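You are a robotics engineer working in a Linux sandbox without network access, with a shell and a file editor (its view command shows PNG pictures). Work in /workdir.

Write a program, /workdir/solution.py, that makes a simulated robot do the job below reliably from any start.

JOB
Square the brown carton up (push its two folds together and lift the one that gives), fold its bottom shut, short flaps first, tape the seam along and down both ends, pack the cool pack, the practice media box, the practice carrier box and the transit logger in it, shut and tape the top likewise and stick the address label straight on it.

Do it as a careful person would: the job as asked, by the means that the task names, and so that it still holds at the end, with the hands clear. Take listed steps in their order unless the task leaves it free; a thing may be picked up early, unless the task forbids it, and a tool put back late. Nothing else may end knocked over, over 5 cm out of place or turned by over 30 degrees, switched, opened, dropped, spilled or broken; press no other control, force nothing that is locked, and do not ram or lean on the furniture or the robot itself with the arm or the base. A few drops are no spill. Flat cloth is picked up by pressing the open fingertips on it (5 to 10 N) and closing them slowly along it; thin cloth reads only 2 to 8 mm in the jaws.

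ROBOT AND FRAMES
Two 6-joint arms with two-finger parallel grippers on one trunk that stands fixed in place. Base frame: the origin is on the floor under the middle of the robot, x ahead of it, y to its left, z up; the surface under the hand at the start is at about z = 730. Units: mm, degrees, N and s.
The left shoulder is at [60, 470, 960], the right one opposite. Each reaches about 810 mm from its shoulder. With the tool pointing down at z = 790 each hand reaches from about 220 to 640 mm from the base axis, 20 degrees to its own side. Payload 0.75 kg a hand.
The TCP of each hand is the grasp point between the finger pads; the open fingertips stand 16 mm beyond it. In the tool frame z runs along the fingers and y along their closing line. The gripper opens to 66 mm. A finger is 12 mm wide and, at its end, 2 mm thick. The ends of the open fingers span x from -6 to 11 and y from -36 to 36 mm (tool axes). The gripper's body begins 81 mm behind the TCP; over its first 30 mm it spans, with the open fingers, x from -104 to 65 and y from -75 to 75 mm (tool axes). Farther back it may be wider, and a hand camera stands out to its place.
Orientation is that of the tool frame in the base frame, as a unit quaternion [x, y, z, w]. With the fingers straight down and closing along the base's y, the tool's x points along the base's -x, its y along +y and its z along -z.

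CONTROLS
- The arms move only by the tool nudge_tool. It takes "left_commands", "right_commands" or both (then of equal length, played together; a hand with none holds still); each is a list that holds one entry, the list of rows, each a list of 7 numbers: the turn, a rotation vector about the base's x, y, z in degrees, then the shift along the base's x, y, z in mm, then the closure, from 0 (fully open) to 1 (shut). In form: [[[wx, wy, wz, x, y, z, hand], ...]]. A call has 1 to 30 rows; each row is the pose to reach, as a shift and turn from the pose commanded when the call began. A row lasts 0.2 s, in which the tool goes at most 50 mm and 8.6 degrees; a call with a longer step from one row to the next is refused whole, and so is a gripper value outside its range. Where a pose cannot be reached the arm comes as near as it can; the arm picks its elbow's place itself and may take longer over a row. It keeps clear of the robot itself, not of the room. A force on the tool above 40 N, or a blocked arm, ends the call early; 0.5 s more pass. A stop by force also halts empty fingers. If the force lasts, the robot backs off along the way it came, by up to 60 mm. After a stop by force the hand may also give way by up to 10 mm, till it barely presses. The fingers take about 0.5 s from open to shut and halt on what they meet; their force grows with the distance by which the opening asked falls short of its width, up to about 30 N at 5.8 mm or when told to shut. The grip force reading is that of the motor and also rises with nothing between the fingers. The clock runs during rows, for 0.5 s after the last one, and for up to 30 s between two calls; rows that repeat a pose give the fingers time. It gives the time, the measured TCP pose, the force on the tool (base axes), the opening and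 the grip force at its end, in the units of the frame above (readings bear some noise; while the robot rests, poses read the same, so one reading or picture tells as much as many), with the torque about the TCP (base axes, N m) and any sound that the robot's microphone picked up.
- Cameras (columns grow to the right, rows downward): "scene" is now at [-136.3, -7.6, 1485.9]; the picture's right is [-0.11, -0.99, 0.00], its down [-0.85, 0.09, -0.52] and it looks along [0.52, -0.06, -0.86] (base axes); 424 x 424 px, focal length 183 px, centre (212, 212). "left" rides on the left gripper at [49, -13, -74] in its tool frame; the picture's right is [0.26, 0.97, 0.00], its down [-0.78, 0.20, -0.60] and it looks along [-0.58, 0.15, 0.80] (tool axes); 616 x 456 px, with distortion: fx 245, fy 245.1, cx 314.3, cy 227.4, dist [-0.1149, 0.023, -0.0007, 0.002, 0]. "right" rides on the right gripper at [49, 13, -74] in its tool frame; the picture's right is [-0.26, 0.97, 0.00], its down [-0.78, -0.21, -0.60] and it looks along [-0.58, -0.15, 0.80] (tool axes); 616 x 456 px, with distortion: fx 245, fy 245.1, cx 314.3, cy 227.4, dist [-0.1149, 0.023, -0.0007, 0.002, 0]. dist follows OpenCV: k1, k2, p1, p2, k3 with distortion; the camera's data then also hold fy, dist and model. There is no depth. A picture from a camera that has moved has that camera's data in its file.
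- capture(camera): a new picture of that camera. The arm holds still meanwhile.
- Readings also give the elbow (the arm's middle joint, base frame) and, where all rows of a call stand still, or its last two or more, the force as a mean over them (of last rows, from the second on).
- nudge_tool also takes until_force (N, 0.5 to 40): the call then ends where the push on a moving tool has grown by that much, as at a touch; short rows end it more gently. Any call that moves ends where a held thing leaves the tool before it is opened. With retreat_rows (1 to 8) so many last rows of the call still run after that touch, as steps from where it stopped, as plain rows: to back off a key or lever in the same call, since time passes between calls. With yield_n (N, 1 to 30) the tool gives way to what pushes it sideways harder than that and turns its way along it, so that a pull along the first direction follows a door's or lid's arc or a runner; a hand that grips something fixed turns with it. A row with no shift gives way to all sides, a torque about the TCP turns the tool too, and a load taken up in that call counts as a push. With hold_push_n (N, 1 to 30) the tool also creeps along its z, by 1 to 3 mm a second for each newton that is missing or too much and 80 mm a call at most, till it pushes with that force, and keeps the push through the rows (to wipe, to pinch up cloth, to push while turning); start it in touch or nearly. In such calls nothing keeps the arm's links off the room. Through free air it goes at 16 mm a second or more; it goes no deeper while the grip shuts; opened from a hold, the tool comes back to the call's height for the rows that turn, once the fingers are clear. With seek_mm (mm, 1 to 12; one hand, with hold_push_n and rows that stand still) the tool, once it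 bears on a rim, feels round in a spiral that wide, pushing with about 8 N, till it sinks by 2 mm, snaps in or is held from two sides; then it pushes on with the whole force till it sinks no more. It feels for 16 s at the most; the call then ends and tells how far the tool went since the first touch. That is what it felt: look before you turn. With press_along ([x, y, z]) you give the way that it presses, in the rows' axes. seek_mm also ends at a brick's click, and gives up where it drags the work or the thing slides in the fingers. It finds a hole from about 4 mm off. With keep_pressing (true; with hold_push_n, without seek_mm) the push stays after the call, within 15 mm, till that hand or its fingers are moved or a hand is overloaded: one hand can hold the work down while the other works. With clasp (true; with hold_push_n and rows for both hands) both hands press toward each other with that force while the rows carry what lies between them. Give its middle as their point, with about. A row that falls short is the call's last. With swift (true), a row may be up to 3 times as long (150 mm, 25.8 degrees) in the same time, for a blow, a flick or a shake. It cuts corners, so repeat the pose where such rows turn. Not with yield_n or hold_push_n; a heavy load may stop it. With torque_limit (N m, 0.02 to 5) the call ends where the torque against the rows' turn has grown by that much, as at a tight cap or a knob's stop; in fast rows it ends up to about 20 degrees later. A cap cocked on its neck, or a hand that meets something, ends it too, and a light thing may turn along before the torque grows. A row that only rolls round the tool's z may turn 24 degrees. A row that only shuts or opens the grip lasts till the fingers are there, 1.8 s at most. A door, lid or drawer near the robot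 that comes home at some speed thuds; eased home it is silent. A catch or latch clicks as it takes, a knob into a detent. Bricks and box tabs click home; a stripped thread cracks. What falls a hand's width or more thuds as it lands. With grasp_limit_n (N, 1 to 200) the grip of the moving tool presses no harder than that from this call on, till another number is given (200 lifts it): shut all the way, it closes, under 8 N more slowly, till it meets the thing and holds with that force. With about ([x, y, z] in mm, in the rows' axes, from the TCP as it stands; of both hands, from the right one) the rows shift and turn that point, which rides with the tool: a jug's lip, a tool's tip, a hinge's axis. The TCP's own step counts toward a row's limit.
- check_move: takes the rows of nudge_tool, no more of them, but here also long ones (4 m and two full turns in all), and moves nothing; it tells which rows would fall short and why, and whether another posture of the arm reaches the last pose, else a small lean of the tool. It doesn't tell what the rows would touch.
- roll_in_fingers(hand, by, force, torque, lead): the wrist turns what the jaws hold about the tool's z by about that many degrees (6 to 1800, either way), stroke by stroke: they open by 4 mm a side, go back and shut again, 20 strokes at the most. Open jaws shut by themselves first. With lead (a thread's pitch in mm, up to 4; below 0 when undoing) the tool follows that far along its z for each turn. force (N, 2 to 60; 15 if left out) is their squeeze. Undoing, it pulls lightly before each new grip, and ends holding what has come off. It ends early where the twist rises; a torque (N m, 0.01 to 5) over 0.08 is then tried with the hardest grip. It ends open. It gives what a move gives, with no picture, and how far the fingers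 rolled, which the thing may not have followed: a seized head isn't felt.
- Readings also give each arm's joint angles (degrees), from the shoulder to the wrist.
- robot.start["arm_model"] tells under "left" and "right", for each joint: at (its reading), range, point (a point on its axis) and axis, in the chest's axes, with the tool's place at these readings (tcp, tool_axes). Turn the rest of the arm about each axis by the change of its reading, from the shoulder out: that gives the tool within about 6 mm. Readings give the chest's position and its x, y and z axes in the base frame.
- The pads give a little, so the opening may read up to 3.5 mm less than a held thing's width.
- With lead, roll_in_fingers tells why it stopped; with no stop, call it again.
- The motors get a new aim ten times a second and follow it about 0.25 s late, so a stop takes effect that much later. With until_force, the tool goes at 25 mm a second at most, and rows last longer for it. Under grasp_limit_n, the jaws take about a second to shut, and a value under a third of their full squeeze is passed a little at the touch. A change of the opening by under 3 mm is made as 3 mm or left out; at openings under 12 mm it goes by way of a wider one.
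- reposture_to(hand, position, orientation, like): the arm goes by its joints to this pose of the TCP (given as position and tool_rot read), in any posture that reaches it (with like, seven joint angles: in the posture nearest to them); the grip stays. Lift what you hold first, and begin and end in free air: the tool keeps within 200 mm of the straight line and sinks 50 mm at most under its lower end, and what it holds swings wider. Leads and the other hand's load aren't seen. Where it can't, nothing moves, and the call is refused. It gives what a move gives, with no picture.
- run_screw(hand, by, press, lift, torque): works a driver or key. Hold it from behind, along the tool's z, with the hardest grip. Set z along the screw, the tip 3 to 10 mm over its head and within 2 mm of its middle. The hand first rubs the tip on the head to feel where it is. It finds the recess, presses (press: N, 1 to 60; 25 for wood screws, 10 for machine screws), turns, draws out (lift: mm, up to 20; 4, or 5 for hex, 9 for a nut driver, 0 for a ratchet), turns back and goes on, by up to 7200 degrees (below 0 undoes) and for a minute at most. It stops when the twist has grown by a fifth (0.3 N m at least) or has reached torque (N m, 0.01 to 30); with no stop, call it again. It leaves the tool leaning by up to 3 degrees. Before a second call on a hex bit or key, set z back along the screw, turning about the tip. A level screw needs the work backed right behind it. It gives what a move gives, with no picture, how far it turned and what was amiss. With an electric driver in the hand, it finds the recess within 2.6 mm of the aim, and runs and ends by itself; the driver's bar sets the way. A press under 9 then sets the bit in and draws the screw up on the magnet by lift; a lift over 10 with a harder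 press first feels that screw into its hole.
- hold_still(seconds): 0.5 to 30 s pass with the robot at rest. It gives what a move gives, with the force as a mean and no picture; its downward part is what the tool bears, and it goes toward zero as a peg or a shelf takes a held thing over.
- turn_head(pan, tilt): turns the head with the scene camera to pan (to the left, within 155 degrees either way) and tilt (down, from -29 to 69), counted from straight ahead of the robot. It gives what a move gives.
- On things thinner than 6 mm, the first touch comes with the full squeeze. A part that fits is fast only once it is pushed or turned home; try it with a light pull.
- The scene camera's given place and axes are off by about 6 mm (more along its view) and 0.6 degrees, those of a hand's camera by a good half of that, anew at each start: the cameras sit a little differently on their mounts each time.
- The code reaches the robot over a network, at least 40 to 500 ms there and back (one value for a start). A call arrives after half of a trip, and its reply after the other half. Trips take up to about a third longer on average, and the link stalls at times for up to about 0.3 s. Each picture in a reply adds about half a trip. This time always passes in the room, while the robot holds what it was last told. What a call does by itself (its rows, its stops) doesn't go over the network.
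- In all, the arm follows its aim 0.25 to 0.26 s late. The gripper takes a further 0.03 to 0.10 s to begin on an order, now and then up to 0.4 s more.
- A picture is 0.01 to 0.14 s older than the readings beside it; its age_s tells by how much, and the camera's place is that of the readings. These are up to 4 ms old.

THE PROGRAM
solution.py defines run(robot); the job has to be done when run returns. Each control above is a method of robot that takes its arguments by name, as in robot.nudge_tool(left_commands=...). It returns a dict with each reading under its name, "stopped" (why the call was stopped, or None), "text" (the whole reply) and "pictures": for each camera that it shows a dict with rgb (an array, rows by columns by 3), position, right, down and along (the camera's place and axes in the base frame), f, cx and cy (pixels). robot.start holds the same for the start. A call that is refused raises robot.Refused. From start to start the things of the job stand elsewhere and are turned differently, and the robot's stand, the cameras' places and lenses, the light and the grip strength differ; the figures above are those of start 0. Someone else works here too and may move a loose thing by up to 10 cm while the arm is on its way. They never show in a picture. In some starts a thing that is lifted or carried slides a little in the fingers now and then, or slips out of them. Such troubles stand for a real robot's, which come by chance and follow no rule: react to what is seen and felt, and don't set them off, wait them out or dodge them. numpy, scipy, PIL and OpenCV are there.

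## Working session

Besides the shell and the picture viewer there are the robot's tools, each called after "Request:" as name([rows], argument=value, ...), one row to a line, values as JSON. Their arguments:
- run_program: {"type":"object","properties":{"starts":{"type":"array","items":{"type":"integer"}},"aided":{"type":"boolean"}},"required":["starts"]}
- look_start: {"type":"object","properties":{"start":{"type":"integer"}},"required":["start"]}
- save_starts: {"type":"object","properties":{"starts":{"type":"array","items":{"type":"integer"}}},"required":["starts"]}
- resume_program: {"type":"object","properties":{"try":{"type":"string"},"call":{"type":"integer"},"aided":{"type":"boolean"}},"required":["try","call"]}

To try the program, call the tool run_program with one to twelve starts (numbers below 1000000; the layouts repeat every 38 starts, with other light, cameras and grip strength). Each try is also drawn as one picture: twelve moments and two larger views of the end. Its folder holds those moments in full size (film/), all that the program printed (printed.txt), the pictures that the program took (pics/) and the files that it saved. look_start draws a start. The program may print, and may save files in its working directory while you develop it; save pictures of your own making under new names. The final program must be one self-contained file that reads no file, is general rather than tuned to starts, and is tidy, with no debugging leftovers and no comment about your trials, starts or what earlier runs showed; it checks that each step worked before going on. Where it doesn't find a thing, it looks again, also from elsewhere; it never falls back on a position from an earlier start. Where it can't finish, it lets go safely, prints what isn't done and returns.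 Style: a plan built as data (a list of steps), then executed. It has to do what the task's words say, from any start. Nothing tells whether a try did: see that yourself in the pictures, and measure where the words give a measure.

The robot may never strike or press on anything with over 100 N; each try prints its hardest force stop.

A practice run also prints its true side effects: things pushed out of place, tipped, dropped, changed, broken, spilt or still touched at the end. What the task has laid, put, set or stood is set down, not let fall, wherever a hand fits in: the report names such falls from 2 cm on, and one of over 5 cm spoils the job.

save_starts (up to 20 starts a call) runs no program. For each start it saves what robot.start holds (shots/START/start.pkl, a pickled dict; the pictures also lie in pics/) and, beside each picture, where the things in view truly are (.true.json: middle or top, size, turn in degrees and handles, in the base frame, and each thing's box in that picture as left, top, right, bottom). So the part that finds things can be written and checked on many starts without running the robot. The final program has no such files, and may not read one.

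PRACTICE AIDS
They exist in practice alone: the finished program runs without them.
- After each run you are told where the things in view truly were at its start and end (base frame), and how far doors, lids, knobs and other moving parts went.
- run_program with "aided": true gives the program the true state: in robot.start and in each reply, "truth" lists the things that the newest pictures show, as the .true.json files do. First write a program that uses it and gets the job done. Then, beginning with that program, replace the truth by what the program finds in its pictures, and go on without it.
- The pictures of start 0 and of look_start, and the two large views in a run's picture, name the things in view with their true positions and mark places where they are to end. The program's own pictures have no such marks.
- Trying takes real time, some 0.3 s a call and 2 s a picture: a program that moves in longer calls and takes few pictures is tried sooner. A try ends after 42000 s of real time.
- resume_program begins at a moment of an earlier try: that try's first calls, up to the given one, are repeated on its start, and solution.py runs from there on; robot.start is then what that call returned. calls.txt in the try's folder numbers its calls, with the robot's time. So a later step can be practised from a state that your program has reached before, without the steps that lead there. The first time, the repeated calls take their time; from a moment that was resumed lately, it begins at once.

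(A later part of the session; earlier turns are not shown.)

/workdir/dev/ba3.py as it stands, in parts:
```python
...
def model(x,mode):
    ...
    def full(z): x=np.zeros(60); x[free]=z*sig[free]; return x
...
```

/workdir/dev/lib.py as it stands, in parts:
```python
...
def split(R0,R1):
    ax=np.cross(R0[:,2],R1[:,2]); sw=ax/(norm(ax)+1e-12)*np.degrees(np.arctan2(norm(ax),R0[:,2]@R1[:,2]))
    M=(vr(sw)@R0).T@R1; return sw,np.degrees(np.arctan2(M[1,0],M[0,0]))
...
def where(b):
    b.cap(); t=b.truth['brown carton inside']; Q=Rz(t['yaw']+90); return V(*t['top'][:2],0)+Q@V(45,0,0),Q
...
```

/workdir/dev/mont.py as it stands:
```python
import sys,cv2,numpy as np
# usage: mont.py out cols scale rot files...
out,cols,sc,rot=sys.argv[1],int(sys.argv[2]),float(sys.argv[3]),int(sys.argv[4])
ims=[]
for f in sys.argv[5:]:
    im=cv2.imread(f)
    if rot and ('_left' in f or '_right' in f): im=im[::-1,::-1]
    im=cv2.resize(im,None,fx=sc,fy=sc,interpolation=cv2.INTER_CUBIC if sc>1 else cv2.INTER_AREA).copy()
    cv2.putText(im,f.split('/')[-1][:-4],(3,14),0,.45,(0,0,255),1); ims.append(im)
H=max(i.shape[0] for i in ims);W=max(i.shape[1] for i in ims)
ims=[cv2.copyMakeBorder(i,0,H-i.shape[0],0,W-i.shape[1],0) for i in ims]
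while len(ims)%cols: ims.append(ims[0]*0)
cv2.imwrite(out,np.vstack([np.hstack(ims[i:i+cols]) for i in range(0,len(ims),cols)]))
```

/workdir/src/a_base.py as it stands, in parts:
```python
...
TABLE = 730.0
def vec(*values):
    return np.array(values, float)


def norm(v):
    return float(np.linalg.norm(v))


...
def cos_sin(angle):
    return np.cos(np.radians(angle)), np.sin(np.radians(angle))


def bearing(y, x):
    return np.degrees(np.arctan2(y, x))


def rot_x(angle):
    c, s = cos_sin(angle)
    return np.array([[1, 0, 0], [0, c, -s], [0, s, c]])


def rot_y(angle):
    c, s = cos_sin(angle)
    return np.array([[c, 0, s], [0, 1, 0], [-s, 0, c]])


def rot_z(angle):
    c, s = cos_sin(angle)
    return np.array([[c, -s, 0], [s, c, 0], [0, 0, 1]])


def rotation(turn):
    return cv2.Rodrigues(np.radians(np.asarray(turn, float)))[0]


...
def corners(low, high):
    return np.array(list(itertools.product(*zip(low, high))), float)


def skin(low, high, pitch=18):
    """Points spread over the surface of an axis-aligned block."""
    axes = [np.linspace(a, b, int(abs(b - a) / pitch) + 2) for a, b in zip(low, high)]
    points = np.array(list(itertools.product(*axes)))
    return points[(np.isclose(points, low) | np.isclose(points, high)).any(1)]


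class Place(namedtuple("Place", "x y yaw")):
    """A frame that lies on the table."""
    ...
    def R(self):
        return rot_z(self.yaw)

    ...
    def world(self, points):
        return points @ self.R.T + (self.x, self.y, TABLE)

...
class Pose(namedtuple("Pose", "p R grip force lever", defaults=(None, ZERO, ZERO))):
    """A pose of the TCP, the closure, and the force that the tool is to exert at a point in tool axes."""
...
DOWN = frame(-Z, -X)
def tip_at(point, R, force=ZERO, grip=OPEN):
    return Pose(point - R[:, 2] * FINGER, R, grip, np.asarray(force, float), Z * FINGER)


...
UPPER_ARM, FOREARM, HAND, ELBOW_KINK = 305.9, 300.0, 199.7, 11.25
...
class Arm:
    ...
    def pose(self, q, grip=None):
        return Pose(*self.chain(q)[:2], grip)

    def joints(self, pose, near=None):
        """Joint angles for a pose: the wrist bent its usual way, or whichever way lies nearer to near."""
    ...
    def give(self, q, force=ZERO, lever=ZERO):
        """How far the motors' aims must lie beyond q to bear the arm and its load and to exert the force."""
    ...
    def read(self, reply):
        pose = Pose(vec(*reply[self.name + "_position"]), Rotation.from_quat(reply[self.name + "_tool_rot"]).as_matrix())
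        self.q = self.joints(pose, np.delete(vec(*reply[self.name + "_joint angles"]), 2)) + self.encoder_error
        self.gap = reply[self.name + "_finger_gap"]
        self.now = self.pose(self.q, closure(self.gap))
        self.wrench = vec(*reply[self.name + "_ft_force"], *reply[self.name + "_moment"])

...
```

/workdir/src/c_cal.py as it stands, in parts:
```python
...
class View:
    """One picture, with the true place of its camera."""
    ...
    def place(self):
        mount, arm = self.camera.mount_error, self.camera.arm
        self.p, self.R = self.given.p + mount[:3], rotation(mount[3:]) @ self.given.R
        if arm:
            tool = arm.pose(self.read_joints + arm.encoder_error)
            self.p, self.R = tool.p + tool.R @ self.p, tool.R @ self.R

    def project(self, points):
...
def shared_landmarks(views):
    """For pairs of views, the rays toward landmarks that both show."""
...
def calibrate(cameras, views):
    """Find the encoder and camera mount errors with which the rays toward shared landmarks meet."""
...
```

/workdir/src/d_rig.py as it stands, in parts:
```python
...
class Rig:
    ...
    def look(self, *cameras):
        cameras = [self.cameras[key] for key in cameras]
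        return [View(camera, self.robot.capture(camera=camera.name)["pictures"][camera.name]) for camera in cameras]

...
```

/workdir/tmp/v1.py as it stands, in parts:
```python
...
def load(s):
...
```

View /workdir/tmp/m.png

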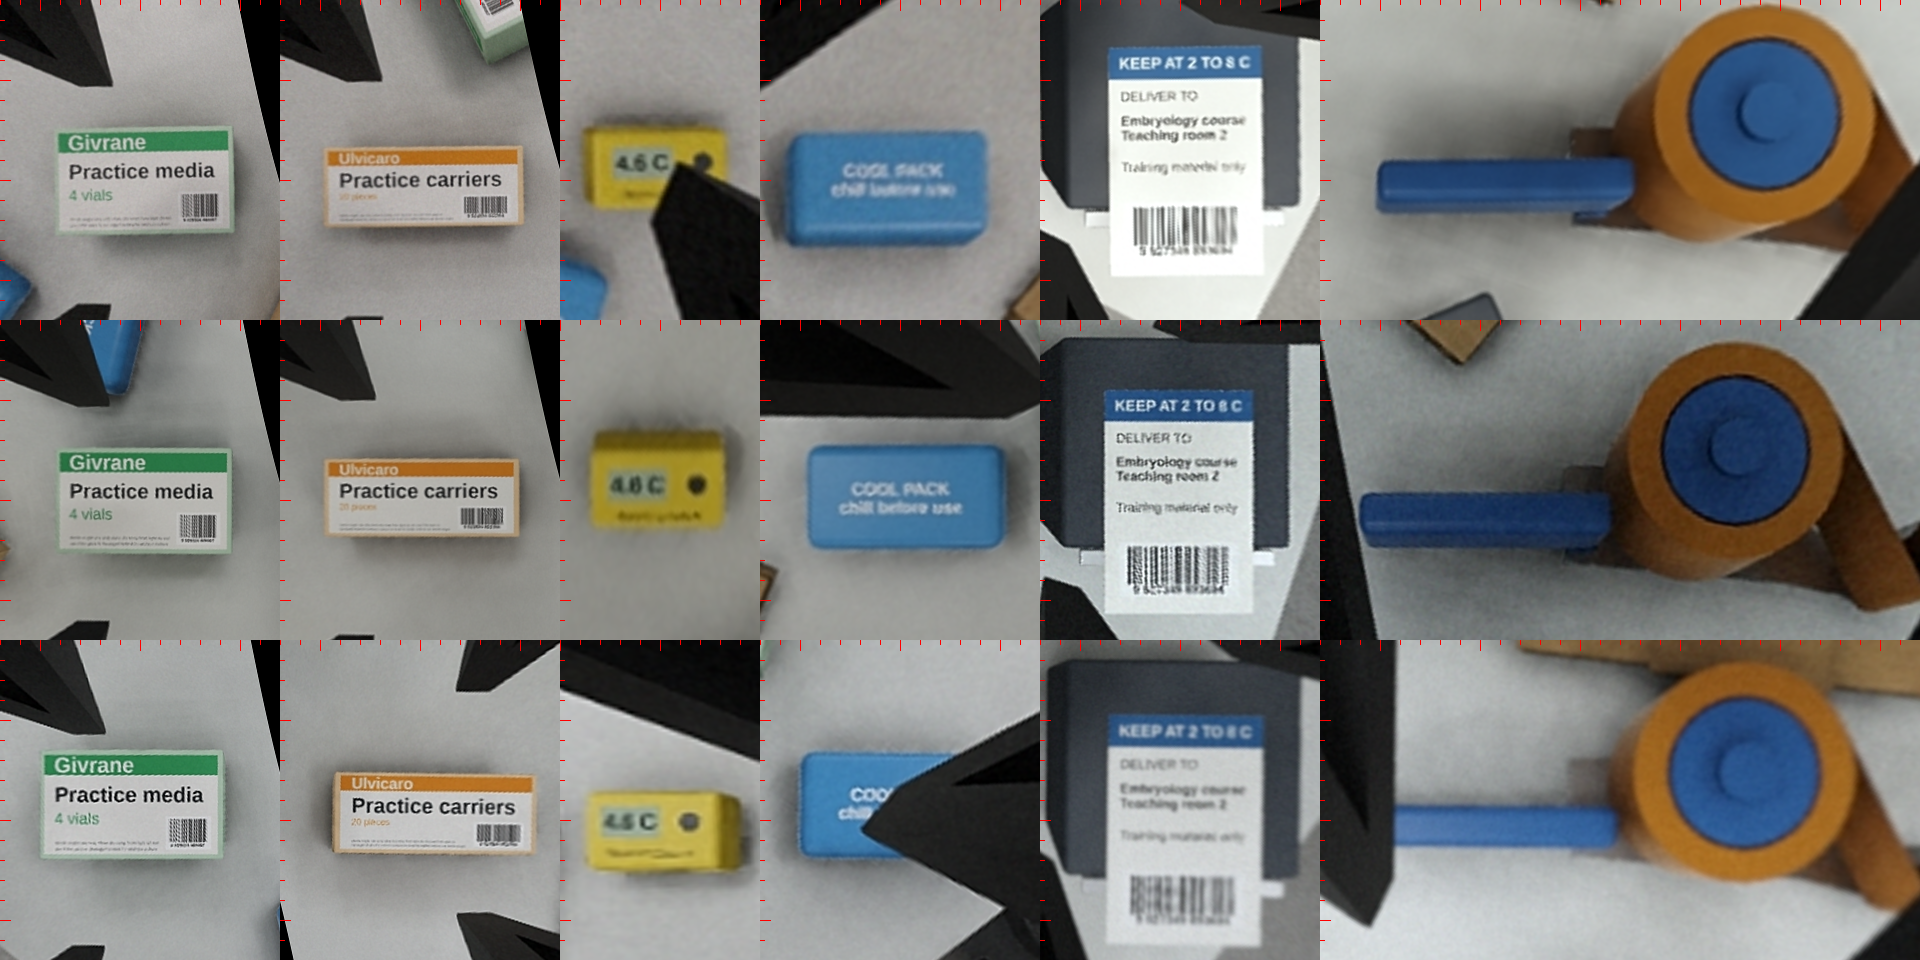

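```bash
cd /workdir && cat > tmp/v2.py <<'E'
exec(open('tmp/v1.py').read().split("if __name__")[0])
import collections
S=collections.defaultdict(list)
for s in (0,5,7,14):
    V,T=load(s); P=lambda n:Place(*T[n]['centre'][:2],T[n]['yaw']); g=T['blue tape gun']; G=Place(*g['handles'][0][:2],g['yaw'])
    def samp(v,pts):
        px=v.project(pts).round().astype(int); ok=(px>=0).all(1)&(px<v.rgb.shape[1::-1]).all(1); return v.rgb[px[ok,1],px[ok,0]].astype(float)
    for i in range(14,21):
        v=V[i]; t=samp(v,skin((280,-600,730),(620,450,730),12)); l=t.sum(1); w=np.median(t[(l>np.percentile(l,65))&(l<np.percentile(l,90))],0); print(s,i,v.camera.name,w,end=' | ')
        for n,pl,lo,hi in (('brown',P('brown carton'),(-80,-100,10),(220,100,10)),('cool',P('cool pack'),(-40,14,24),(40,22,24)),('yellow',P('transit logger'),(-28,13,18),(28,17,18)),('green',P('practice media box'),(5,18,38),(36,22,38)),('orange',P('practice carrier box'),(0,13,26),(40,16,26)),('handle',G,(-40,-5,44),(40,5,44)),('hub',G,(110,10,59),(140,40,59)),('roll',G,(120,68,58),(135,72,58)),('lblue',P('address label'),(-35,53,76),(35,55,76)),('lwhite',P('address label'),(-30,-20,76),(30,-10,76)),('feeder',P('address label'),(-45,63,75),(45,80,75)),('top',P('practice media box'),(-5,-14,38),(15,-4,38))):
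            c=samp(v,pl.world(skin(lo,hi,3)))/w
            if len(c)<10: continue
            r,g_,b=np.median(c,0); m=r+g_+b
            if m>.6 or n=='feeder': S[n].append((v.camera.name[0],int(bearing((2*g_-r-b)/3**.5,r-b)),int(100*np.hypot((2*g_-r-b)/3**.5,r-b)/m),int(100*max(r,g_,b))))
    print()
for n,x in S.items(): print(n,' '.join('%s%d/%d/%d'%e for e in x))
E
python3 tmp/v2.py
```

```text
0 14 scene [183. 176. 169.] | 0 15 left [165. 163. 160.] | 0 16 right [193. 195. 189.] | 0 17 left [146. 135. 138.] | 0 18 right [149. 147. 142.] | 0 19 left [162. 159. 156.] | 0 20 right [213. 216. 209.] | 
5 14 scene [150. 144. 139.] | 5 15 left [152. 152. 147.] | 5 16 right [148. 154. 153.] | 5 17 left [161. 161. 155.] | 5 18 right [151. 155. 154.] | 5 19 left [145. 145. 140.] | 5 20 right [177. 185. 184.] | 
7 14 scene [201. 199. 186.] | 7 15 left [198. 203. 195.] | 7 16 right [225. 212. 193.] | 7 17 left [191. 197. 190.] | 7 18 right [218. 203. 186.] | 7 19 left [205. 210. 202.] | 7 20 right [216. 205. 189.] | 
14 14 scene [167. 167. 160.] | 14 15 left [174. 176. 174.] | 14 16 right [176. 180. 179.] | 14 17 left [171. 173. 172.] | 14 18 right [159.5 161.  161. ] | 14 19 left [147.  146.  136.5] | 14 20 right [169.5 174.  173. ] | 
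brown s4/20/81 l3/20/83 r4/19/83 l9/20/85 r6/18/93 s3/21/77 l3/21/82 r4/20/80 l3/21/75 r5/20/95 s5/18/86 l5/18/86 r6/18/85 r8/18/88 l5/18/97 s3/21/76 l3/20/77 r4/21/77 l3/19/88
cool s178/19/87 l176/28/98 l175/21/115 s177/31/102 l179/26/108 l178/32/96 l179/20/114 s175/26/100 l177/20/105 l176/23/108 l176/25/103 s176/32/101 l174/29/90 l176/31/98
yellow s27/18/90 l26/25/94 s20/20/104 l21/31/103 l33/35/91 s18/11/98 l23/31/101 l24/26/93 s18/40/76 l23/9/93 l13/1/114
green s98/15/63 l113/27/77 l112/31/95 s105/18/65 l112/32/74 l113/33/73 s103/13/74 l109/23/82 l110/27/80 s115/3/122 l-158/0/117 l-59/0/113
orange s3/16/105 l1/35/107 l3/40/116 l2/40/108 s-5/9/113 l0/44/105 l-2/36/108 l0/46/115 s-3/14/96 l3/28/100 l-12/3/52 s-6/6/134 l-1/7/122 l-1/16/125
handle s-172/28/59 r-173/38/59 r-175/25/87 r-174/34/65 s-172/34/55 r-172/38/56 r-173/32/80 r-172/37/59 s-176/27/69 r-176/32/74 r-175/21/88 r-173/35/52 s-175/30/82 r-176/30/90 r-175/29/92 r-173/38/65
hub s-174/27/74 r-174/37/66 r-172/31/64 s-171/35/61 r-172/40/58 r-171/31/64 s-175/29/68 r-175/36/65 r-173/29/60 s-174/30/78 r-173/38/76 r-173/33/64 l-163/8/129
roll s-3/22/79 r2/43/80 s-5/28/75 r0/46/70 s-3/23/76 l-153/5/47 r3/44/77 s0/32/81 r0/45/79 l-160/10/121
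lblue s-177/15/95 r-179/24/80 r-178/24/102 r-178/28/74 s-170/17/51 r-177/19/58 r-177/30/88 r-174/30/66 s-175/12/86 r179/24/84 r179/25/89 r-179/26/74 r-175/16/64 r-170/10/42
lwhite s170/0/129 r-160/0/112 r-145/0/117 s-150/0/134 r-49/0/131 r-33/0/120 s-158/1/126 r179/3/126 r174/3/131 r-163/0/116 s-113/0/133 r-128/0/138 r-177/0/142 r-79/0/122
feeder s-175/4/51 r-178/5/47 r179/4/58 r176/6/41 s-169/5/41 r-172/6/40 r-176/6/46 r-171/5/34 s178/3/50 r-173/2/49 r1/7/11 r-177/2/42 s-150/0/16 r-174/5/49 r-30/3/8 l-154/2/10 r-168/6/37
top s-133/0/111 l-44/0/115 l109/2/135 l-122/0/123 s28/0/115 l-53/0/117 l-97/0/110 s-138/0/115 l-117/0/115 l-46/0/112 s-150/0/114 l-90/0/115 l-50/0/111
```

```bash
cd /workdir && cat > src/e_see.py <<'E'


# ---------------------------------------------------------------- finding things in pictures

TINTS = {"brown": (4, 0.085), "orange": (0, 0.27), "yellow": (27, 0.14), "green": (110, 0.13), "blue": (-179, 0.14)}
Part = namedtuple("Part", "cue weight faces")  # faces: polygons that should show the cue


def colours(view):
    """Hue, saturation and relative brightness of each pixel."""
    if "colours" not in view.maps:
        r, g, b = cv2.split((cv2.GaussianBlur(view.rgb.astype(np.float32), (0, 0), 0.6) / view.camera.white).astype(np.float32))
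        u, v, level = r - b, (2 * g - r - b) / 3 ** 0.5, np.maximum(np.maximum(r, g), b)
        view.maps["colours"] = bearing(v, u), np.hypot(u, v) / (r + g + b + 0.02), level / np.percentile(level[::4, ::4], 88)
    return view.maps["colours"]


def evidence(view, cue):
    """For each pixel: 1 where it shows the cue, -1 where it doesn't, 0 where it is too dark to tell."""
    if cue not in view.maps:
        hue, saturation, level = colours(view)
        lit = np.clip((level - 0.38) / 0.15, 0, 1)
        if cue == "light":
            shown = np.clip((level - 0.65) / 0.25, -1, 1)
        elif cue == "print":
            detail = cv2.morphologyEx(level, cv2.MORPH_BLACKHAT, np.ones((7, 7)))
            shown = np.clip(cv2.blur(detail, (7, 7)) / 0.04 - 1, -1, 1) * lit
        else:
            centre, half = TINTS[cue]
            kin = np.clip((24 - abs((hue - centre + 180) % 360 - 180)) / 10, 0, 1)
            shown = np.clip((saturation * kin - half) / min(half, 0.14), -1, 1)
            shown = shown * np.where(shown > 0, np.clip((level - 0.1) / 0.1, 0, 1), lit)
        view.maps[cue] = shown.astype(np.float32)
    return view.maps[cue]


def table_colour(view):
    pixels = view.project(skin((280, -560, TABLE), (620, 420, TABLE), 10)).round().astype(int)
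    pixels = pixels[((pixels >= 0) & (pixels < view.rgb.shape[1::-1])).all(1)]
    samples = view.rgb[pixels[:, 1], pixels[:, 0]].astype(float)
    return np.median(samples[samples.min(1) >= np.percentile(samples.min(1), 70)], axis=0)


def outline(faces, pieces=4):
    """The faces with more points along their sides, so that they can bend with the lens."""
    shares = np.arange(pieces)[:, None] / pieces
    return (faces[:, :, None] * (1 - shares) + np.roll(faces, -1, 1)[:, :, None] * shares).reshape(len(faces), -1, 3)


class Window:
    """The evidence for a part in the region of one view where it may be."""

    def __init__(self, view, part, slack, size):
        self.view = view
        points = part.faces.reshape(-1, 3)
        distance = np.linalg.norm(points - view.p, axis=1).mean()
        pixels = view.project((points[:, None] + corners((-slack, -slack, 0), (slack, slack, slack))).reshape(-1, 3))
        shape = view.rgb.shape[1::-1]
        self.low, high = (np.clip(edge, 0, shape).astype(int) for edge in (pixels.min(0), pixels.max(0) + 1))
        self.usable = (high - self.low).min() > 6 and (points.mean(0) - view.p) @ view.R[:, 2] > 20
        if self.usable:
            region = evidence(view, part.cue)[self.low[1]:high[1], self.low[0]:high[0]]
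            extent = np.maximum((high - self.low) * size // (high - self.low).max(), 2)
            self.evidence, self.zoom = cv2.resize(region, tuple(extent.tolist())), extent / (high - self.low)
            self.weight = part.weight * min(distance / view.K[0, 0], 1.6) ** 2 / self.zoom.prod()

    def cover(self, faces):
        pixels = (self.view.project(faces.reshape(-1, 3)) + 0.5 - self.low) * self.zoom - 0.5
        mask = np.zeros(self.evidence.shape, np.float32)
        for polygon in (np.clip(pixels, -3000, 3000) * 16).astype(np.int32).reshape(len(faces), -1, 2):
            cv2.fillPoly(mask, [polygon], 1, shift=4)
        return mask

    def score(self, faces):
        return self.weight * cv2.sumElems(self.cover(faces) * self.evidence)[0]


def fit(model, guess, steps, views, pull=0.0, size=260):
    """The parameters with which the model's parts cover their cues best, and the share of its first part that agrees.

    The search starts with the given steps; pull is what a step away from the guess costs, in square mm.
    """
    guess, steps = vec(*guess), vec(*steps)
    windows = [[window for window in (Window(view, part, 15 + 3 * steps[0], size) for view in views) if window.usable]
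               for part in model(*guess)]

    def score(values):
        outlines = [outline(part.faces) for part in model(*values)]
        return (sum(window.score(faces) for faces, group in zip(outlines, windows) for window in group)
                - pull * abs((values - guess) / np.maximum(steps, 1e-9)).sum())

    best, top = guess, score(guess)
    for scale in (1, 0.5, 0.25, 0.12, 0.06):
        for _ in range(8):
            before = best
            for step in np.diag(steps * scale)[steps > 0]:
                for trial in (best + step, best - step):
                    value = score(trial)
                    if value > top:
                        best, top = trial, value
                        break
            if best is before:
                break
            value = score(2 * best - before)
            if value > top:
                best, top = 2 * best - before, value
    seen = [window.cover(outline(model(*best)[0].faces)) * window.evidence * window.weight for window in windows[0]]
    return best, sum(part.clip(0).sum() for part in seen) / (sum(abs(part).sum() for part in seen) + 30)


def search(model, views, y_range, yaws):
    """Where on the table, and how turned, a model of the form model(x, y, yaw) matches the views best."""
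    cell = 4.0
    xs, ys = np.arange(100, 760, cell), np.arange(*y_range, cell)
    grid = np.stack(np.meshgrid(xs, ys), -1).reshape(-1, 2)
    parts, plans = model(0, 0, 0), []
    for part in parts:
        points = np.column_stack([grid, np.full(len(grid), part.faces[..., 2].max())])
        plan = 0
        for view in views:
            pixels = view.project(points).reshape(len(ys), len(xs), 2).astype(np.float32)
            plan = plan + cv2.remap(evidence(view, part.cue), pixels, None, cv2.INTER_LINEAR)
        plans.append(plan * part.weight)
    found = []
    for yaw in yaws:
        total = 0
        for part, plan in zip(model(0, 0, yaw), plans):
            reach = int(abs(part.faces[..., :2]).max() / cell) + 1
            stamp = np.zeros((4 * (2 * reach + 1),) * 2, np.float32)
            for face in part.faces:
                cv2.fillPoly(stamp, [((face[:, :2] / cell + reach + 0.5) * 4).astype(np.int32)], 1)
            total = total + cv2.filter2D(plan, -1, cv2.resize(stamp, None, fx=0.25, fy=0.25, interpolation=cv2.INTER_AREA))
        found.append((total.max(), *grid[total.argmax()], yaw))
    return max(found)[1:]


def locate(model, views, y_range, yaws):
    """The place of a thing that lies on the table, or None."""
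    values, agreement = fit(model, search(model, views, y_range, yaws), (5, 5, 5), views, size=170)
    return Place(*values) if agreement > 0.6 else None


# ---------------------------------------------------------------- what the things look like

def rectangle(x0, x1, y0, y1, z):
    return np.array([[(x0, y0, z), (x1, y0, z), (x1, y1, z), (x0, y1, z)]], float)


def cuboid(x0, x1, y0, y1, z0, z1):
    low, high = rectangle(x0, x1, y0, y1, z0)[0], rectangle(x0, x1, y0, y1, z1)[0]
    return np.array([high, *([low[k - 1], low[k], high[k], high[k - 1]] for k in range(4))])


def disc(x, y, z, radius):
    c, s = cos_sin(np.arange(0, 360, 22.5))
    return np.column_stack([x + radius * c, y + radius * s, np.full(len(c), z)])[None]


def laid_out(*parts):
    """The model of a rigid thing on the table."""
    return lambda x, y, yaw: [part._replace(faces=Place(x, y, yaw).world(part.faces)) for part in parts]


def plain(cue, length, width, height):
    return laid_out(Part(cue, 1, cuboid(1 - length / 2, length / 2 - 1, 1 - width / 2, width / 2 - 1, 1, height - 1)))


def striped(cue, length, width, height):
    return laid_out(Part(cue, 1, rectangle(2 - length / 2, length / 2 - 2, 0.27 * width, width / 2 - 2, height)),
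                    Part("print", 0.3, rectangle(-0.35 * length, 0.35 * length, -0.3 * width, 0.15 * width, height)),
                    Part("brown", -0.3, rectangle(-0.35 * length, 0.35 * length, -0.3 * width, 0.15 * width, height)))


Item = namedtuple("Item", "name size look cue")
ITEMS = (Item("cool pack", (100, 54, 24), plain, "blue"), Item("practice media box", (90, 54, 38), striped, "green"),
         Item("practice carrier box", (100, 40, 26), striped, "orange"), Item("transit logger", (68, 40, 18), plain, "yellow"))
GUN_PARTS = (Part("blue", 1, disc(124, 27, 58, 36)), Part("blue", 1, cuboid(-61, 61, -9, 9, 16, 43)))
GUN_MODEL = laid_out(*GUN_PARTS)
LABEL_MODEL = laid_out(Part("blue", 1, rectangle(41, 57, -38, 38, 76)), Part("light", 0.5, rectangle(-25, 41, -38, 38, 76)),
                       Part("light", -0.5, np.vstack([rectangle(-25, 80, side * 38, side * 55, 76) for side in (1, -1)])))
FLAT_MODEL = laid_out(Part("brown", 1, np.vstack([cuboid(-125, 125, -260, -40, 2, 12), cuboid(-125, 125, -110, 110, 0, 4), cuboid(-121, 121, -40, 110, 3, 9)])))
E
cat > tmp/v3.py <<'E'
exec(open('tmp/v1.py').read().split("if __name__")[0])
def things(T):
    P=lambda n,d=0:Place(*T[n]['centre'][:2],T[n]['yaw']+d); g=T['blue tape gun']
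    return [(i.name.split()[-2],i.look(i.cue,*i.size),P(i.name),(-100,660),range(0,360,15)) for i in ITEMS]+[('gun',GUN_MODEL,Place(*g['handles'][0][:2],g['yaw']),(-700,-100),range(-60,61,8)),('label',LABEL_MODEL,P('address label',90),(-800,-300),range(-60,61,10)),('flat',FLAT_MODEL,P('brown carton',90),(-500,400),range(-60,61,6))]
def err(a,b,sym): return vec(a[0]-b[0],a[1]-b[1],(a[2]-b[2]+sym/2)%sym-sym/2).round(1)
if __name__=='__main__':
  for s in (0,5,7,14):
    V,T=load(s)
    for v in V[14:17]: v.camera.white=table_colour(v)
    for n,m,P,yr,yaws in things(T):
        sym=180 if n in('cool','transit') else 360
        t=time.time(); p=locate(m,V[14:17],yr,yaws); t=time.time()-t; o=[]
        for i in range(14,21):
            q,a=fit(m,P,(5,5,5),[V[i]])
            if a>.7: o.append('%d%s%s'%(i,V[i].camera.name[0],err(q,P,sym)[:2]))
        print(s,n,p and err(p,P,sym),'%.1fs'%t,*o)
E
python3 tmp/v3.py
```

```text
0 cool [0.8 3.5 1. ] 0.1s 14s[-2.5  5. ] 15l[-0.6  3.8] 17l[0.  6.2] 19l[ 5.  -6.2]
0 media None 0.2s 17l[-1.2  1.2]
0 carrier None 0.2s 17l[-9.4  0. ]
0 transit [-1.4  4.9  0.6] 0.1s 14s[-2.5  5. ] 15l[-1.2  5. ] 19l[-0.9  5. ]
0 gun [12.1  4.4 -0.1] 0.1s 16r[12.2  4.1] 18r[11.6  2.5]
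0 label [11.5  4.2 -0.2] 0.1s 16r[11.2  2.9] 20r[10.   3.5]
0 flat [6.9 8.  0.2] 0.2s 14s[2.2 3.8] 15l[3.8 1.9] 16r[6.9 9.1] 17l[2.8 1.5] 18r[-0.9  5. ]
5 cool [-1.5  1.   0.5] 0.1s 14s[-3.1 -0.9] 15l[-1.2  1.9] 17l[1.2 3.8] 19l[0.  3.1]
5 media [-1.8 -0.8  0.2] 0.3s 17l[-0.6  0.6]
5 carrier None 0.3s
5 transit [-4.   1.2  1.4] 0.1s 14s[-5.  -1.9] 15l[-3.8  1.2] 19l[-5.   3.8]
5 gun [ 0.3 -4.  -0.6] 0.1s 14s[0. 0.] 16r[ 0.6 -3.8] 18r[-3.1 -1.9]
5 label [-2.5 -1.  -0.2] 0.1s 16r[-2.2 -1.5] 18r[-2.5  6.2] 20r[-1.2  1.2]
5 flat [-2.6  0.   0.8] 0.2s 14s[-5.9 -2.2] 15l[-2.5  0.3] 16r[ 0.  -0.6] 17l[-6.2 -1.2] 18r[-0.3 -2.5] 19l[-3.8 -0.3]
7 cool [ 3.2 -0.5  1. ] 0.1s 14s[ 6.9 -1.2] 15l[2.8 0. ] 17l[3.8 1.2] 19l[ 3.8 -5. ]
7 media None 0.3s 17l[ 1.2 -2.5]
7 carrier None 0.3s
7 transit [ 2.1 -1.6  1. ] 0.1s 14s[ 3.1 -2.5] 15l[ 2.2 -1.6] 17l[ 2.5 -0.6] 19l[3.4 0. ]
7 gun [ 5.9  0.9 -0.5] 0.1s 16r[5.6 0.9] 18r[ 3.8 -1.2] 20r[ 3.4 -0.3]
7 label [2.  0.1 0.4] 0.1s 16r[1.9 0.6] 18r[1.2 0.9] 20r[0.6 0. ]
7 flat [ 3.7  0.2 -0.7] 0.1s 14s[ 2.8 -0.6] 15l[ 4.4 -5. ] 16r[2.5 3.8] 17l[ 8.8 -4.7] 18r[-2.5  1. ] 19l[ 6.2 -3.4]
14 cool [ 6.4 -4.  -0.1] 0.1s 14s[ 8.1 -1.2] 15l[ 5.9 -4.4] 17l[ 5.  -3.1]
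14 media [10.4 -5.5 -2.4] 0.2s 17l[ 6.9 -5. ]
14 carrier None 0.2s
14 transit [ 6.2 -3.5  0.3] 0.1s 14s[ 5.6 -1.2] 15l[ 5.6 -3.8] 19l[ 5. -4.]
14 gun [ 4.3 -1.4 -0.8] 0.1s 14s[ 5.  -1.2] 16r[ 4.7 -2.5] 18r[ 3.8 -2.8]
14 label [-2.  -1.8 -1. ] 0.2s 16r[-1.9 -2.5] 20r[-1.9 -3.1]
14 flat [ 4.1 -8.2 -0.5] 0.2s 14s[ 4.1 -4. ] 15l[ 4.7 -8.8] 16r[1.2 0.3] 18r[-0.6 -1.2] 19l[  4.7 -11. ]
```

```bash
cd /workdir && cat > tmp/v4.py <<'E'
exec(open('tmp/v3.py').read().split("if __name__=='__main__':\n  for")[0])
WORK={'left':[tip_at(vec(365,30,z),rot_x(-t)@rot_z(90)@DOWN) for z,t in((740,20),(905,55))]+[tip_at(vec(450,300,740),DOWN)],
 'right':[tip_at(vec(365,y,z),rot_x(t)@rot_z(-90)@DOWN) for y,z,t in((-250,740,0),(-120,905,55))]+[tip_at(vec(400,-420,745),DOWN)]}
ls=least_squares; last=[]
def least_squares(*a,**k): r=ls(*a,**k); last[:]=[r,a[0]]; return r
for s in (0,5,7,14):
    V,T=load(s); cams=[V[0].camera,V[1].camera,V[14].camera]
    for c in cams:
        c.mount_error=np.zeros(6)
        if c.arm: c.arm.encoder_error=np.zeros(6)
    for v in V: v.place()
    calibrate(cams,V[:17]); r,f=last; x=r.x.copy()
    def tips(e): f(e); return np.array([c.arm.pose(c.arm.joints(w)+c.arm.encoder_error).tip for c in cams[:2] for w in WORK[c.name]]).ravel()
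    t0=tips(x); J=np.array([(tips(x+d)-t0)/.01 for d in np.eye(30)*.01]).T; C=np.linalg.inv(r.jac.T@r.jac)*.3**2
    r2=ls(f,x); print(s,'sigma',np.sqrt(np.diag(J@C@J.T)).round(1),'conv',abs(tips(r2.x)-t0).max()); f(x); print(x.round(1))
    P=shared_landmarks(V[:17]); near=collections=0; M=np.zeros((17,17),int)
    for i,j,a,b in P:
        A=a@V[i].R.T; B=b@V[j].R.T; n=np.cross(A,B); d=(np.cross(V[j].p-V[i].p,B)*n).sum(1)/(n*n).sum(1); M[i,j]=(abs(d)<900).sum(); M[j,i]=len(a)-M[i,j]
    if s in(0,14): print(M)
E
python3 tmp/v4.py; python3 dev/mont.py tmp/m.png 6 0.5 1 $(ls runs/082_start0/pics/*left.png | sed -n 2,7p) $(ls runs/082_start0/pics/*right.png | sed -n 2,7p)
```

```text
0 sigma [0.1 0.1 0.1 0.1 0.1 0.1 0.1 0.1 0.1 0.1 0.1 0.1 0.1 0.1 0.1 0.1 0.1 0.1] conv 0.00022795464263936083
[-2.3  1.1  0.9  0.7  0.7 -0.4 -1.3 -0.3  0.1  1.7  0.6  2.4 -0.  -0.  -1.2 -0.9 -0.3  0.1  0.5 -0.  -0.2 -0.2 -1.2  0.2  1.  -0.6  0.7  1.1 -0.1  0.6]
[[ 0 18 34  7 63  0 55  0 63 39 36  0 55  0  7 52  0]
 [ 0  0 53 87 33 29 91 32 90 74 61  8 57 44 19 17  0]
 [ 0  6  0 82 51 25 41 36 47 26 81  9 48 38 13 23  0]
 [15  0  9  0 15 26 67 23 61 34 52  8 50 34 24  0 11]
 [ 1  5  9  6  0 18 58  5 41 11 54  0 46 31  0 42  0]
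 [ 0  0 11 13  6  0 26 21 24 22 29  5 27 26  7  0  0]
 [12  0 20 26  4 26  0 19 62 32 51  2 46 39 19 22  0]
 [ 0  0  0  7  8 30  9  0 24 38 30  1 25 28  8  0  0]
 [21  0 21 13 10 36 30 32  0 23 49  4 45 42 18 38  0]
 [ 5  3 28 32 12 73 27 18 29  0 36 11 35 15  9  0  0]
 [12  0 15 38 22  0 37  1 17 11  0  2 56 32 18 20  0]
 [ 0  4 32 70  0 52 51 11 20 80 19  0  3 11  4  0  0]
 [ 0  2 13  5 17  6 13  0 10 15 26 12  0 20 13 43  0]
 [ 0  0  3  2  0 44  0  0  3 20  2  5  2  0 17  0  0]
 [ 6  0 11 54  0 20 27 14 26 28 12 25  8  2  0  0  0]
 [ 2  0  2  0  0  0  1  0  0  0  0  0  0  0  0  0  0]
 [ 0  0  0  3  0  0  0  0  0  0  0  0  0  0  0  0  0]]
5 sigma [0.1 0.1 0.1 0.1 0.1 0.1 0.1 0.1 0.1 0.1 0.1 0.1 0.1 0.1 0.1 0.1 0.1 0.1] conv 0.00010817561968679001
[-1.1  0.8  0.3  0.2 -1.  -0.2  0.   0.5  0.   0.  -0.1  1.2 -0.   0.7  1.5  0.6 -0.8 -0.1  0.9  0.6  0.3 -2.1 -0.1 -0.5  1.9 -1.4 -0.9 -0.   1.5 -0.2]
7 sigma [0.1 0.1 0.1 0.1 0.1 0.1 0.1 0.1 0.1 0.1 0.1 0.1 0.1 0.1 0.1 0.1 0.1 0.1] conv 7.921734505345057e-05
[ 0.8  0.3 -1.3  0.8  0.1  0.  -1.2 -0.3  0.1  2.5 -0.3 -0.7 -1.3 -0.5 -0.8  0.4 -0.4  0.1 -0.3  0.2 -0.4  0.7  0.1  1.  -0.5 -0.7  0.4 -0.2  1.2  0.8]
14 sigma [0.1 0.1 0.2 0.1 0.1 0.1 0.1 0.1 0.1 0.1 0.1 0.1 0.1 0.1 0.1 0.1 0.1 0.1] conv 0.00117192555416068
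[-0.3 -1.  -2.4 -0.2  0.1 -0.1 -0.2 -0.3 -0.6  1.2 -0.6  1.4 -2.  -0.6  0.5  0.1  0.1  0.2  0.1 -0.3 -0.2 -0.8  0.4  1.6  1.3 -1.1 -0.8 -0.3 -0.4 -1.3]
[[ 0  0 24  9  0  0  0  0  0  0  0  0  0  0  0  0  0]
 [ 0  0 57 54 23 50 26 54 47 87 23 60 18 71 18  0 18]
 [ 0  0  0 48 23 24 26 26 35 47 22 24 29 43 20  0  0]
 [ 3  0  0  0 12 79 18 55 19 38  9 40 18 59 25  0 12]
 [ 0  0 11  0  0  0 25 10 48 15 32  0 16 13  0 21  0]
 [ 0  2  8  7  0  0  9 54 23 48  0 50  0 72 10  0  0]
 [ 0  0 21 24  5 20  0 11 31 20 30  0 36 13  5  0  0]
 [ 0  0  0  3  2 19  8  0 21 58 11 60  0 73 13  0 13]
 [ 0  0 12 14 22 14 13 16  0 33 36 13 39 27 10 22  0]
 [ 0  0 38 16  9 39 33  3 18  0 15 38 21 58  8  0  0]
 [ 0  0 10 26 19  0 37  1 23 14  0  4 42 17  6 18  0]
 [ 0  0 17 24  0 19 39  6 13 30 13  0  4 55  3  0  0]
 [ 0  0 19  4 19  0 14  0  9  6 51  8  0 11  0 29  0]
 [ 0  0  0  0  0 12  0  0  0  4  1  3  2  0 21  0 15]
 [ 0  0 10 45  0 15 28 11 16 40 16 33  0  1  0  0  0]
 [ 0  0  0  0  0  0  0  0  0  0  2  0  1  0  0  0  0]
 [ 0  0  0  0  0  0  0  0  0  0  0  0  0  1  0  0  0]]
```

View /workdir/tmp/m.png

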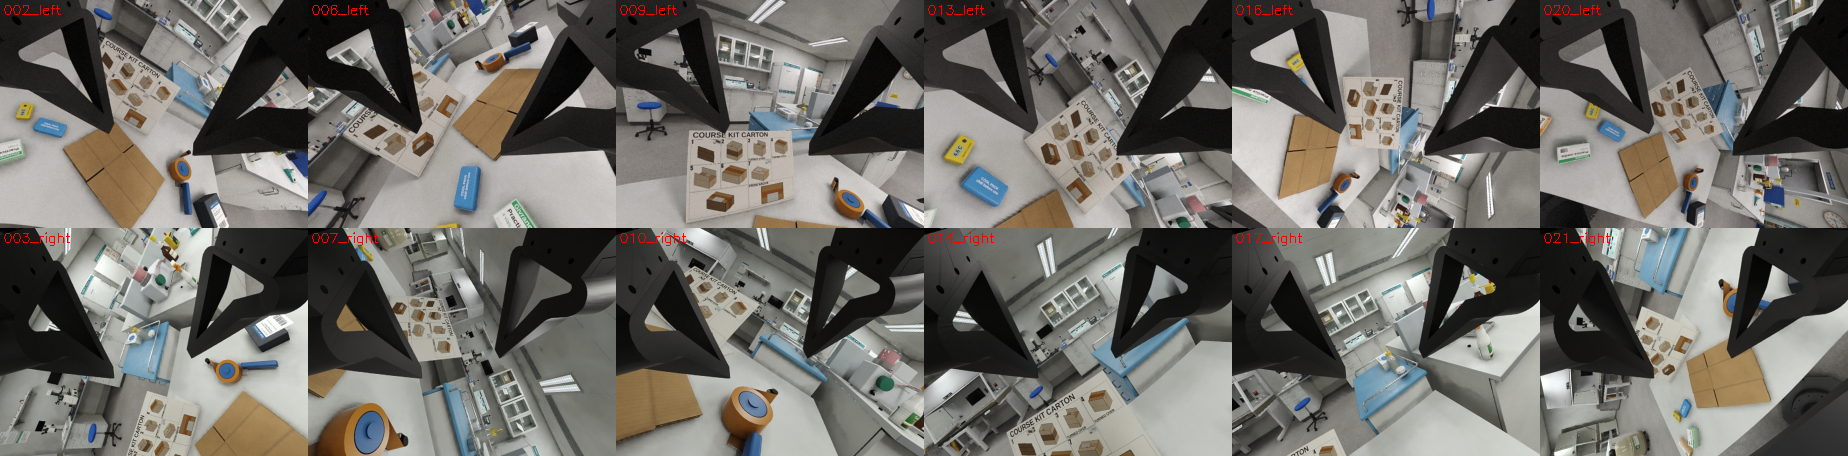

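```bash
cd /workdir && cat > tmp/v5.py <<'E'
exec(open('tmp/v3.py').read().split("if __name__=='__main__':\n  for")[0])
def chain(self,q):
    s=-self.side; e=self.extra
    waist=rotation([e[3],e[4],0])@rot_z(s*q[0]); forearm=waist@rot_y(q[1]+q[2]); rolled=forearm@rot_z(s*q[3]); R=rolled@rot_y(q[4])@rot_z(s*q[5])
    elbow=self.shoulder+e[:3]+(waist@rot_y(q[1]+ELBOW_KINK))[:,2]*(UPPER_ARM+e[5]); wrist=elbow+forearm[:,2]*(FOREARM+e[6])
    return Pose(wrist+R[:,2]*HAND,R)
def place(self):
    mount,arm=self.camera.mount_error,self.camera.arm
    self.p,self.R=self.given.p+mount[:3],rotation(mount[3:])@self.given.R
    if arm:
        if not hasattr(self,'sag'): self.sag=arm.give(self.read_joints)
        tool=chain(arm,self.read_joints+arm.encoder_error-self.sag*arm.extra[7:13]); self.p,self.R=tool.p+tool.R@self.p,tool.R@self.R
for s in (0,5,7,14):
    if s!=0: View.place=old
    V,T=load(s); cams=[V[0].camera,V[1].camera,V[14].camera]; old=View.place; View.place=place
    for v in V[14:17]: v.camera.white=table_colour(v)
    pairs=shared_landmarks(V[:17])
    def misses(e,mask):
        for k,c in enumerate(cams):
            c.mount_error=e[k*6:k*6+6]
            if c.arm: c.arm.encoder_error=e[18+k*6:24+k*6]; c.arm.extra=e[30+13*k:43+13*k]*mask
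        for v in V: v.place()
        out=[]
        for i,j,a,b in pairs:
            E=V[j].R.T@np.cross(np.eye(3),V[j].p-V[i].p)@V[i].R; f,g=a@E.T,b@E; out.append(245*(f*b).sum(1)/np.sqrt((f**2+g**2).sum(1)))
        return np.concatenate(out)
    e0=np.concatenate([c.mount_error for c in cams]+[c.arm.encoder_error for c in cams[:2]]+[np.zeros(26)])
    sig=np.array(([2.5]*3+[.25]*3)*2+[5]*3+[.5]*3+[1.5,.7,.7,2,2,2]*2+([4]*3+[.3]*2+[2]*2+[.5]*6)*2)
    for name,mask in (('none',[0]*13),('pos',[1]*3+[0]*10),('pos+tilt+len',[1]*7+[0]*6),('pos+sag',[1]*3+[0]*4+[1]*6)):
        e=e0; mask=np.array(mask)
        for _ in range(2):
            w=1/np.hypot(1,misses(e,mask)/.4); e=least_squares(lambda e:np.r_[misses(e,mask)*w,.6*e/sig],e,x_scale=sig,max_nfev=3).x
        m=misses(e,mask); dz=[]
        for n,mod,P,_,_ in things(T):
            if n in('media','carrier'): continue
            q,a=fit(lambda x,y,yaw,z:[p._replace(faces=p.faces+Z*z) for p in mod(x,y,yaw)],(*P,0),(4,4,3,3),V[:21]); dz.append((q-(*P,0))[[0,1,3]].round().astype(int))
        print(s,name,'%.4f'%np.log1p((m/.4)**2).mean(),*[c.arm.extra[mask>0].round(1) for c in cams[:2]],'|',*dz)
E
python3 tmp/v5.py
```

```text
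0 none 0.4345 [] [] | [ 2  5 -3] [-3  5  4] [13  4 -3] [11  4  0] [4 5 2]
0 pos 0.4248 [0.  1.7 0.1] [-2.7 -0.9 -1.6] | [ 0  4 -2] [-3  4  2] [10  2 -3] [ 8  2 -2] [1 5 1]
0 pos+tilt+len 0.4136 [-0.1  1.2 -0.8 -0.2  0.   0.4 -0.6] [-2.7 -1.  -0.6  0.  -0.2  0.2 -0.5] | [ 0  3 -2] [-3  4  2] [10  2 -2] [8 2 0] [1 4 2]
0 pos+sag 0.4164 [-0.1  1.9  0.3  0.   0.1 -0.1  0.1 -0.1  0.2] [-2.8 -1.1 -1.9  0.  -0.1  0.1 -0.3  0.  -0.2] | [ 0  4 -3] [-4  5  3] [10  3 -4] [ 8  3 -2] [2 5 0]
5 none 0.4659 [] [] | [-1  1 -3] [-2 -1 -4] [ 3 -2 -6] [ 0 -1 -4] [-2 -1 -3]
5 pos 0.4620 [-2.   1.7  2. ] [-2.8  1.9  0.6] | [-3  2 -2] [-4  0 -2] [ 0  0 -4] [-3  0 -4] [-5 -1 -2]
5 pos+tilt+len 0.4478 [-1.5  1.8  1.7  0.  -0.2  0.5  0.3] [-2.1  1.7  1.2 -0.2 -0.1  0.2 -0.1] | [-1  2 -1] [-3  0  1] [ 2 -1 -2] [-2  0 -1] [-3 -1 -1]
5 pos+sag 0.4526 [-1.8  1.   1.6 -0.  -0.   0.2 -0.  -0.1  0.1] [-2.5  2.6  1.1  0.   0.2 -0.6  0.3 -0.1 -0.1] | [-3  1 -2] [-4  0 -2] [ 0 -1 -3] [-4  1 -2] [-5 -1 -1]
7 none 0.4865 [] [] | [ 3 -1 -2] [ 2 -2  1] [ 5  0 -1] [2 0 0] [3 0 1]
7 pos 0.4738 [ 2.3  2.6 -0.2] [-0.4 -1.3 -1.7] | [ 5 -1 -3] [ 4 -1  0] [ 6 -1 -3] [ 1  0 -1] [ 4 -1 -1]
7 pos+tilt+len 0.4585 [ 2.2  2.  -0.1 -0.1  0.  -0.9 -0.4] [-0.5 -1.3 -1.7  0.1 -0.2  0.5 -0.2] | [ 4 -1 -2] [ 3 -2  0] [ 6 -1 -3] [1 0 0] [ 3 -1  1]
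7 pos+sag 0.4628 [ 2.1  3.2  0.2  0.   0.  -0.2  0.   0.1  0.2] [-0.6 -1.8 -2.1 -0.  -0.2  0.4 -0.4 -0.1  0.3] | [ 4  0 -3] [4 0 0] [ 6 -1 -4] [ 2 -1 -2] [3 0 0]
14 none 0.5232 [] [] | [ 6 -3  1] [ 5 -3  2] [ 5 -2 -2] [-1 -3  0] [ 1 -4  5]
14 pos 0.5219 [-3.1  1.2  1.7] [-0.4  1.8  0.7] | [ 3 -2  2] [ 3 -1  3] [5 0 0] [-1 -1  1] [ 1 -3  5]
14 pos+tilt+len 0.4586 [-3.   2.2  0.9 -0.   0.3  1.4  0.4] [-0.1  0.2  1.3  0.  -0.3 -0.3  0.7] | [ 4 -1  1] [ 4 -2  2] [ 5 -2  0] [ 0 -3  0] [ 2 -3  6]
14 pos+sag 0.4782 [-2.9  1.3  2.6  0.  -0.   0.2  0.4  0.1  0. ] [ 0.1  1.6 -0.   0.  -0.  -0.1 -0.7 -0.5 -0.6] | [ 4 -2  2] [ 3 -1  3] [4 0 0] [ 0 -2  1] [ 1 -2  7]
```

```bash
cd /workdir && cat > tmp/v5.py <<'E'
exec(open('tmp/v3.py').read().split("if __name__=='__main__':\n  for")[0])
def chain(self,q):
    s=-self.side; e=self.extra
    waist=rotation([e[3],e[4],0])@rot_z(s*q[0]); forearm=waist@rot_y(q[1]+q[2]); rolled=forearm@rot_z(s*q[3]); R=rolled@rot_y(q[4])@rot_z(s*q[5])
    elbow=self.shoulder+e[:3]+(waist@rot_y(q[1]+ELBOW_KINK))[:,2]*(UPPER_ARM+e[5]); wrist=elbow+forearm[:,2]*(FOREARM+e[6])
    return Pose(wrist+R[:,2]*HAND,R)
def place(self):
    mount,arm=self.camera.mount_error,self.camera.arm
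    self.p,self.R=self.given.p+mount[:3],rotation(mount[3:])@self.given.R
    if arm:
        if not hasattr(self,'sag'): self.sag=arm.give(self.read_joints)
        tool=chain(arm,self.read_joints+arm.encoder_error-self.sag*arm.extra[7:13]+(self.read_joints-vec(30,0,100,0,60,30))*arm.extra[13:19]/100+np.tanh(self.sag/.02)*arm.extra[22:28]); self.p,self.R=tool.p+tool.R@self.p,tool.R@self.R
N=28
for s in map(int,sys.argv[1:]):
    if 'old' in dir(): View.place=old
    V,T=load(s); cams=[V[0].camera,V[1].camera,V[14].camera]; old=View.place; View.place=place
    pairs=shared_landmarks(V[:17])
    def misses(e,mask):
        for k,c in enumerate(cams):
            c.mount_error=e[k*6:k*6+6]; c.M=np.eye(3)
            if c.arm: c.arm.encoder_error=e[18+k*6:24+k*6]; x=c.arm.extra=e[30+N*k:30+N+N*k]*mask; c.M=np.array([[1+x[19]/100,0,x[20]/245],[0,1+x[19]/100,x[21]/245],Z])
        for v in V: v.place()
        out=[]
        for i,j,a,b in pairs:
            E=V[j].camera.M.T@V[j].R.T@np.cross(np.eye(3),V[j].p-V[i].p)@V[i].R@V[i].camera.M; f,g=a@E.T,b@E; out.append(245*(f*b).sum(1)/np.sqrt((f**2+g**2).sum(1)))
        return np.concatenate(out)
    e0=np.concatenate([c.mount_error for c in cams]+[c.arm.encoder_error for c in cams[:2]]+[np.zeros(2*N)])
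    sig=np.array(([2.5]*3+[.25]*3)*2+[5]*3+[.5]*3+[1.5,.7,.7,2,2,2]*2+([4]*3+[.3]*2+[2]*2+[.5]*6+[1]*6+[1,2,2]+[.2]*6)*2)
    for name,a,b in (('none',0,0),('base',0,5),('len',5,7),('sag',7,13),('gain',13,19),('lens',19,22),('play',22,28)):
        e=e0.copy(); mask=np.zeros(N); mask[a:b]=1; idx=np.flatnonzero(np.r_[np.ones(30),mask,mask])
        def full(x): f=e.copy(); f[idx]=x; return f
        for _ in range(2):
            w=1/np.hypot(1,misses(e,mask)/.4); e=full(least_squares(lambda x:np.r_[misses(full(x),mask)*w,.6*x/sig[idx]],e[idx],x_scale=sig[idx],max_nfev=3).x)
        m=misses(e,mask)
        print(s,name,'%.4f'%np.log1p((m/.4)**2).mean(),*[c.arm.extra[mask>0].round(2) for c in cams[:2]])
E
(OMP_NUM_THREADS=1 python3 tmp/v5.py 0 5 > tmp/o1.txt &  OMP_NUM_THREADS=1 python3 tmp/v5.py 7 14 > tmp/o2.txt; wait); cat tmp/o1.txt tmp/o2.txt
```

```text
0 none 0.4345 [] []
0 base 0.4155 [-0.05  1.64 -0.78 -0.17 -0.  ] [-2.68 -1.4  -0.61  0.01 -0.15]
0 len 0.4256 [ 0.48 -0.97] [-0.98 -0.94]
0 sag 0.4249 [-0.    0.05 -0.15 -0.03 -0.12  0.3 ] [ 0.   -0.   -0.19 -0.25 -0.1  -0.43]
0 gain 0.4267 [0.2  0.08 0.05 0.02 0.11 0.04] [ 0.11  0.02 -0.02  0.02  0.07 -0.02]
0 lens 0.4208 [-0.07  0.47  0.48] [-0.02  0.38  0.49]
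0 play 0.4297 [-0.    0.02 -0.    0.   -0.   -0.03] [0.   0.   0.01 0.05 0.04 0.02]
5 none 0.4659 [] []
5 base 0.4482 [-1.5   1.39  1.92  0.02 -0.22] [-2.16  2.02  1.21 -0.24 -0.12]
5 len 0.4624 [0.95 0.12] [-0.3  -0.24]
5 sag 0.4548 [-0.   -0.04  0.19 -0.06 -0.13  0.13] [ 0.    0.17 -0.39  0.35 -0.08 -0.06]
5 gain 0.4458 [ 0.01  0.29  0.15  0.04  0.01 -0.01] [-0.25  0.24  0.04 -0.07  0.08  0.06]
5 lens 0.4482 [0.01 0.25 0.53] [0.21 0.49 0.55]
5 play 0.4626 [-0.   -0.03  0.    0.01  0.03 -0.02] [ 0.   -0.03 -0.02 -0.04  0.01  0.01]
7 none 0.4865 [] []
7 base 0.4597 [ 2.17  2.62 -0.68 -0.13  0.03] [-0.4  -1.65 -1.27  0.12 -0.19]
7 len 0.4764 [-0.99 -0.99] [-1.77 -1.01]
7 sag 0.4779 [-0.   -0.02 -0.21 -0.08  0.17  0.38] [ 0.   -0.01  0.11 -0.39 -0.14 -0.  ]
7 gain 0.4689 [ 0.09 -0.15 -0.17  0.14 -0.12  0.02] [ 0.12  0.09  0.06  0.1   0.12 -0.15]
7 lens 0.4678 [-0.01  0.54  0.35] [-0.09  0.28  0.69]
7 play 0.4814 [-0.    0.02 -0.01 -0.01  0.04 -0.03] [ 0.   -0.01  0.03  0.    0.01 -0.03]
14 none 0.5232 [] []
14 base 0.4614 [-3.02  1.28  1.71 -0.04  0.3 ] [-0.21  0.94  0.91 -0.01 -0.34]
14 len 0.5205 [0.4  0.47] [-0.5   0.53]
14 sag 0.4835 [-0.   -0.03  0.21  0.25  0.08  0.09] [ 0.   -0.03 -0.11 -0.62 -0.52 -0.72]
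14 gain 0.4920 [ 0.21  0.27  0.13 -0.2   0.04  0.17] [ 0.14  0.03  0.18  0.07 -0.03 -0.06]
14 lens 0.4875 [-0.55  0.8  -0.33] [-0.07  0.33  0.71]
14 play 0.4882 [-0.    0.03  0.02 -0.09  0.12 -0.  ] [-0.    0.01  0.01  0.08  0.08  0.01]
```

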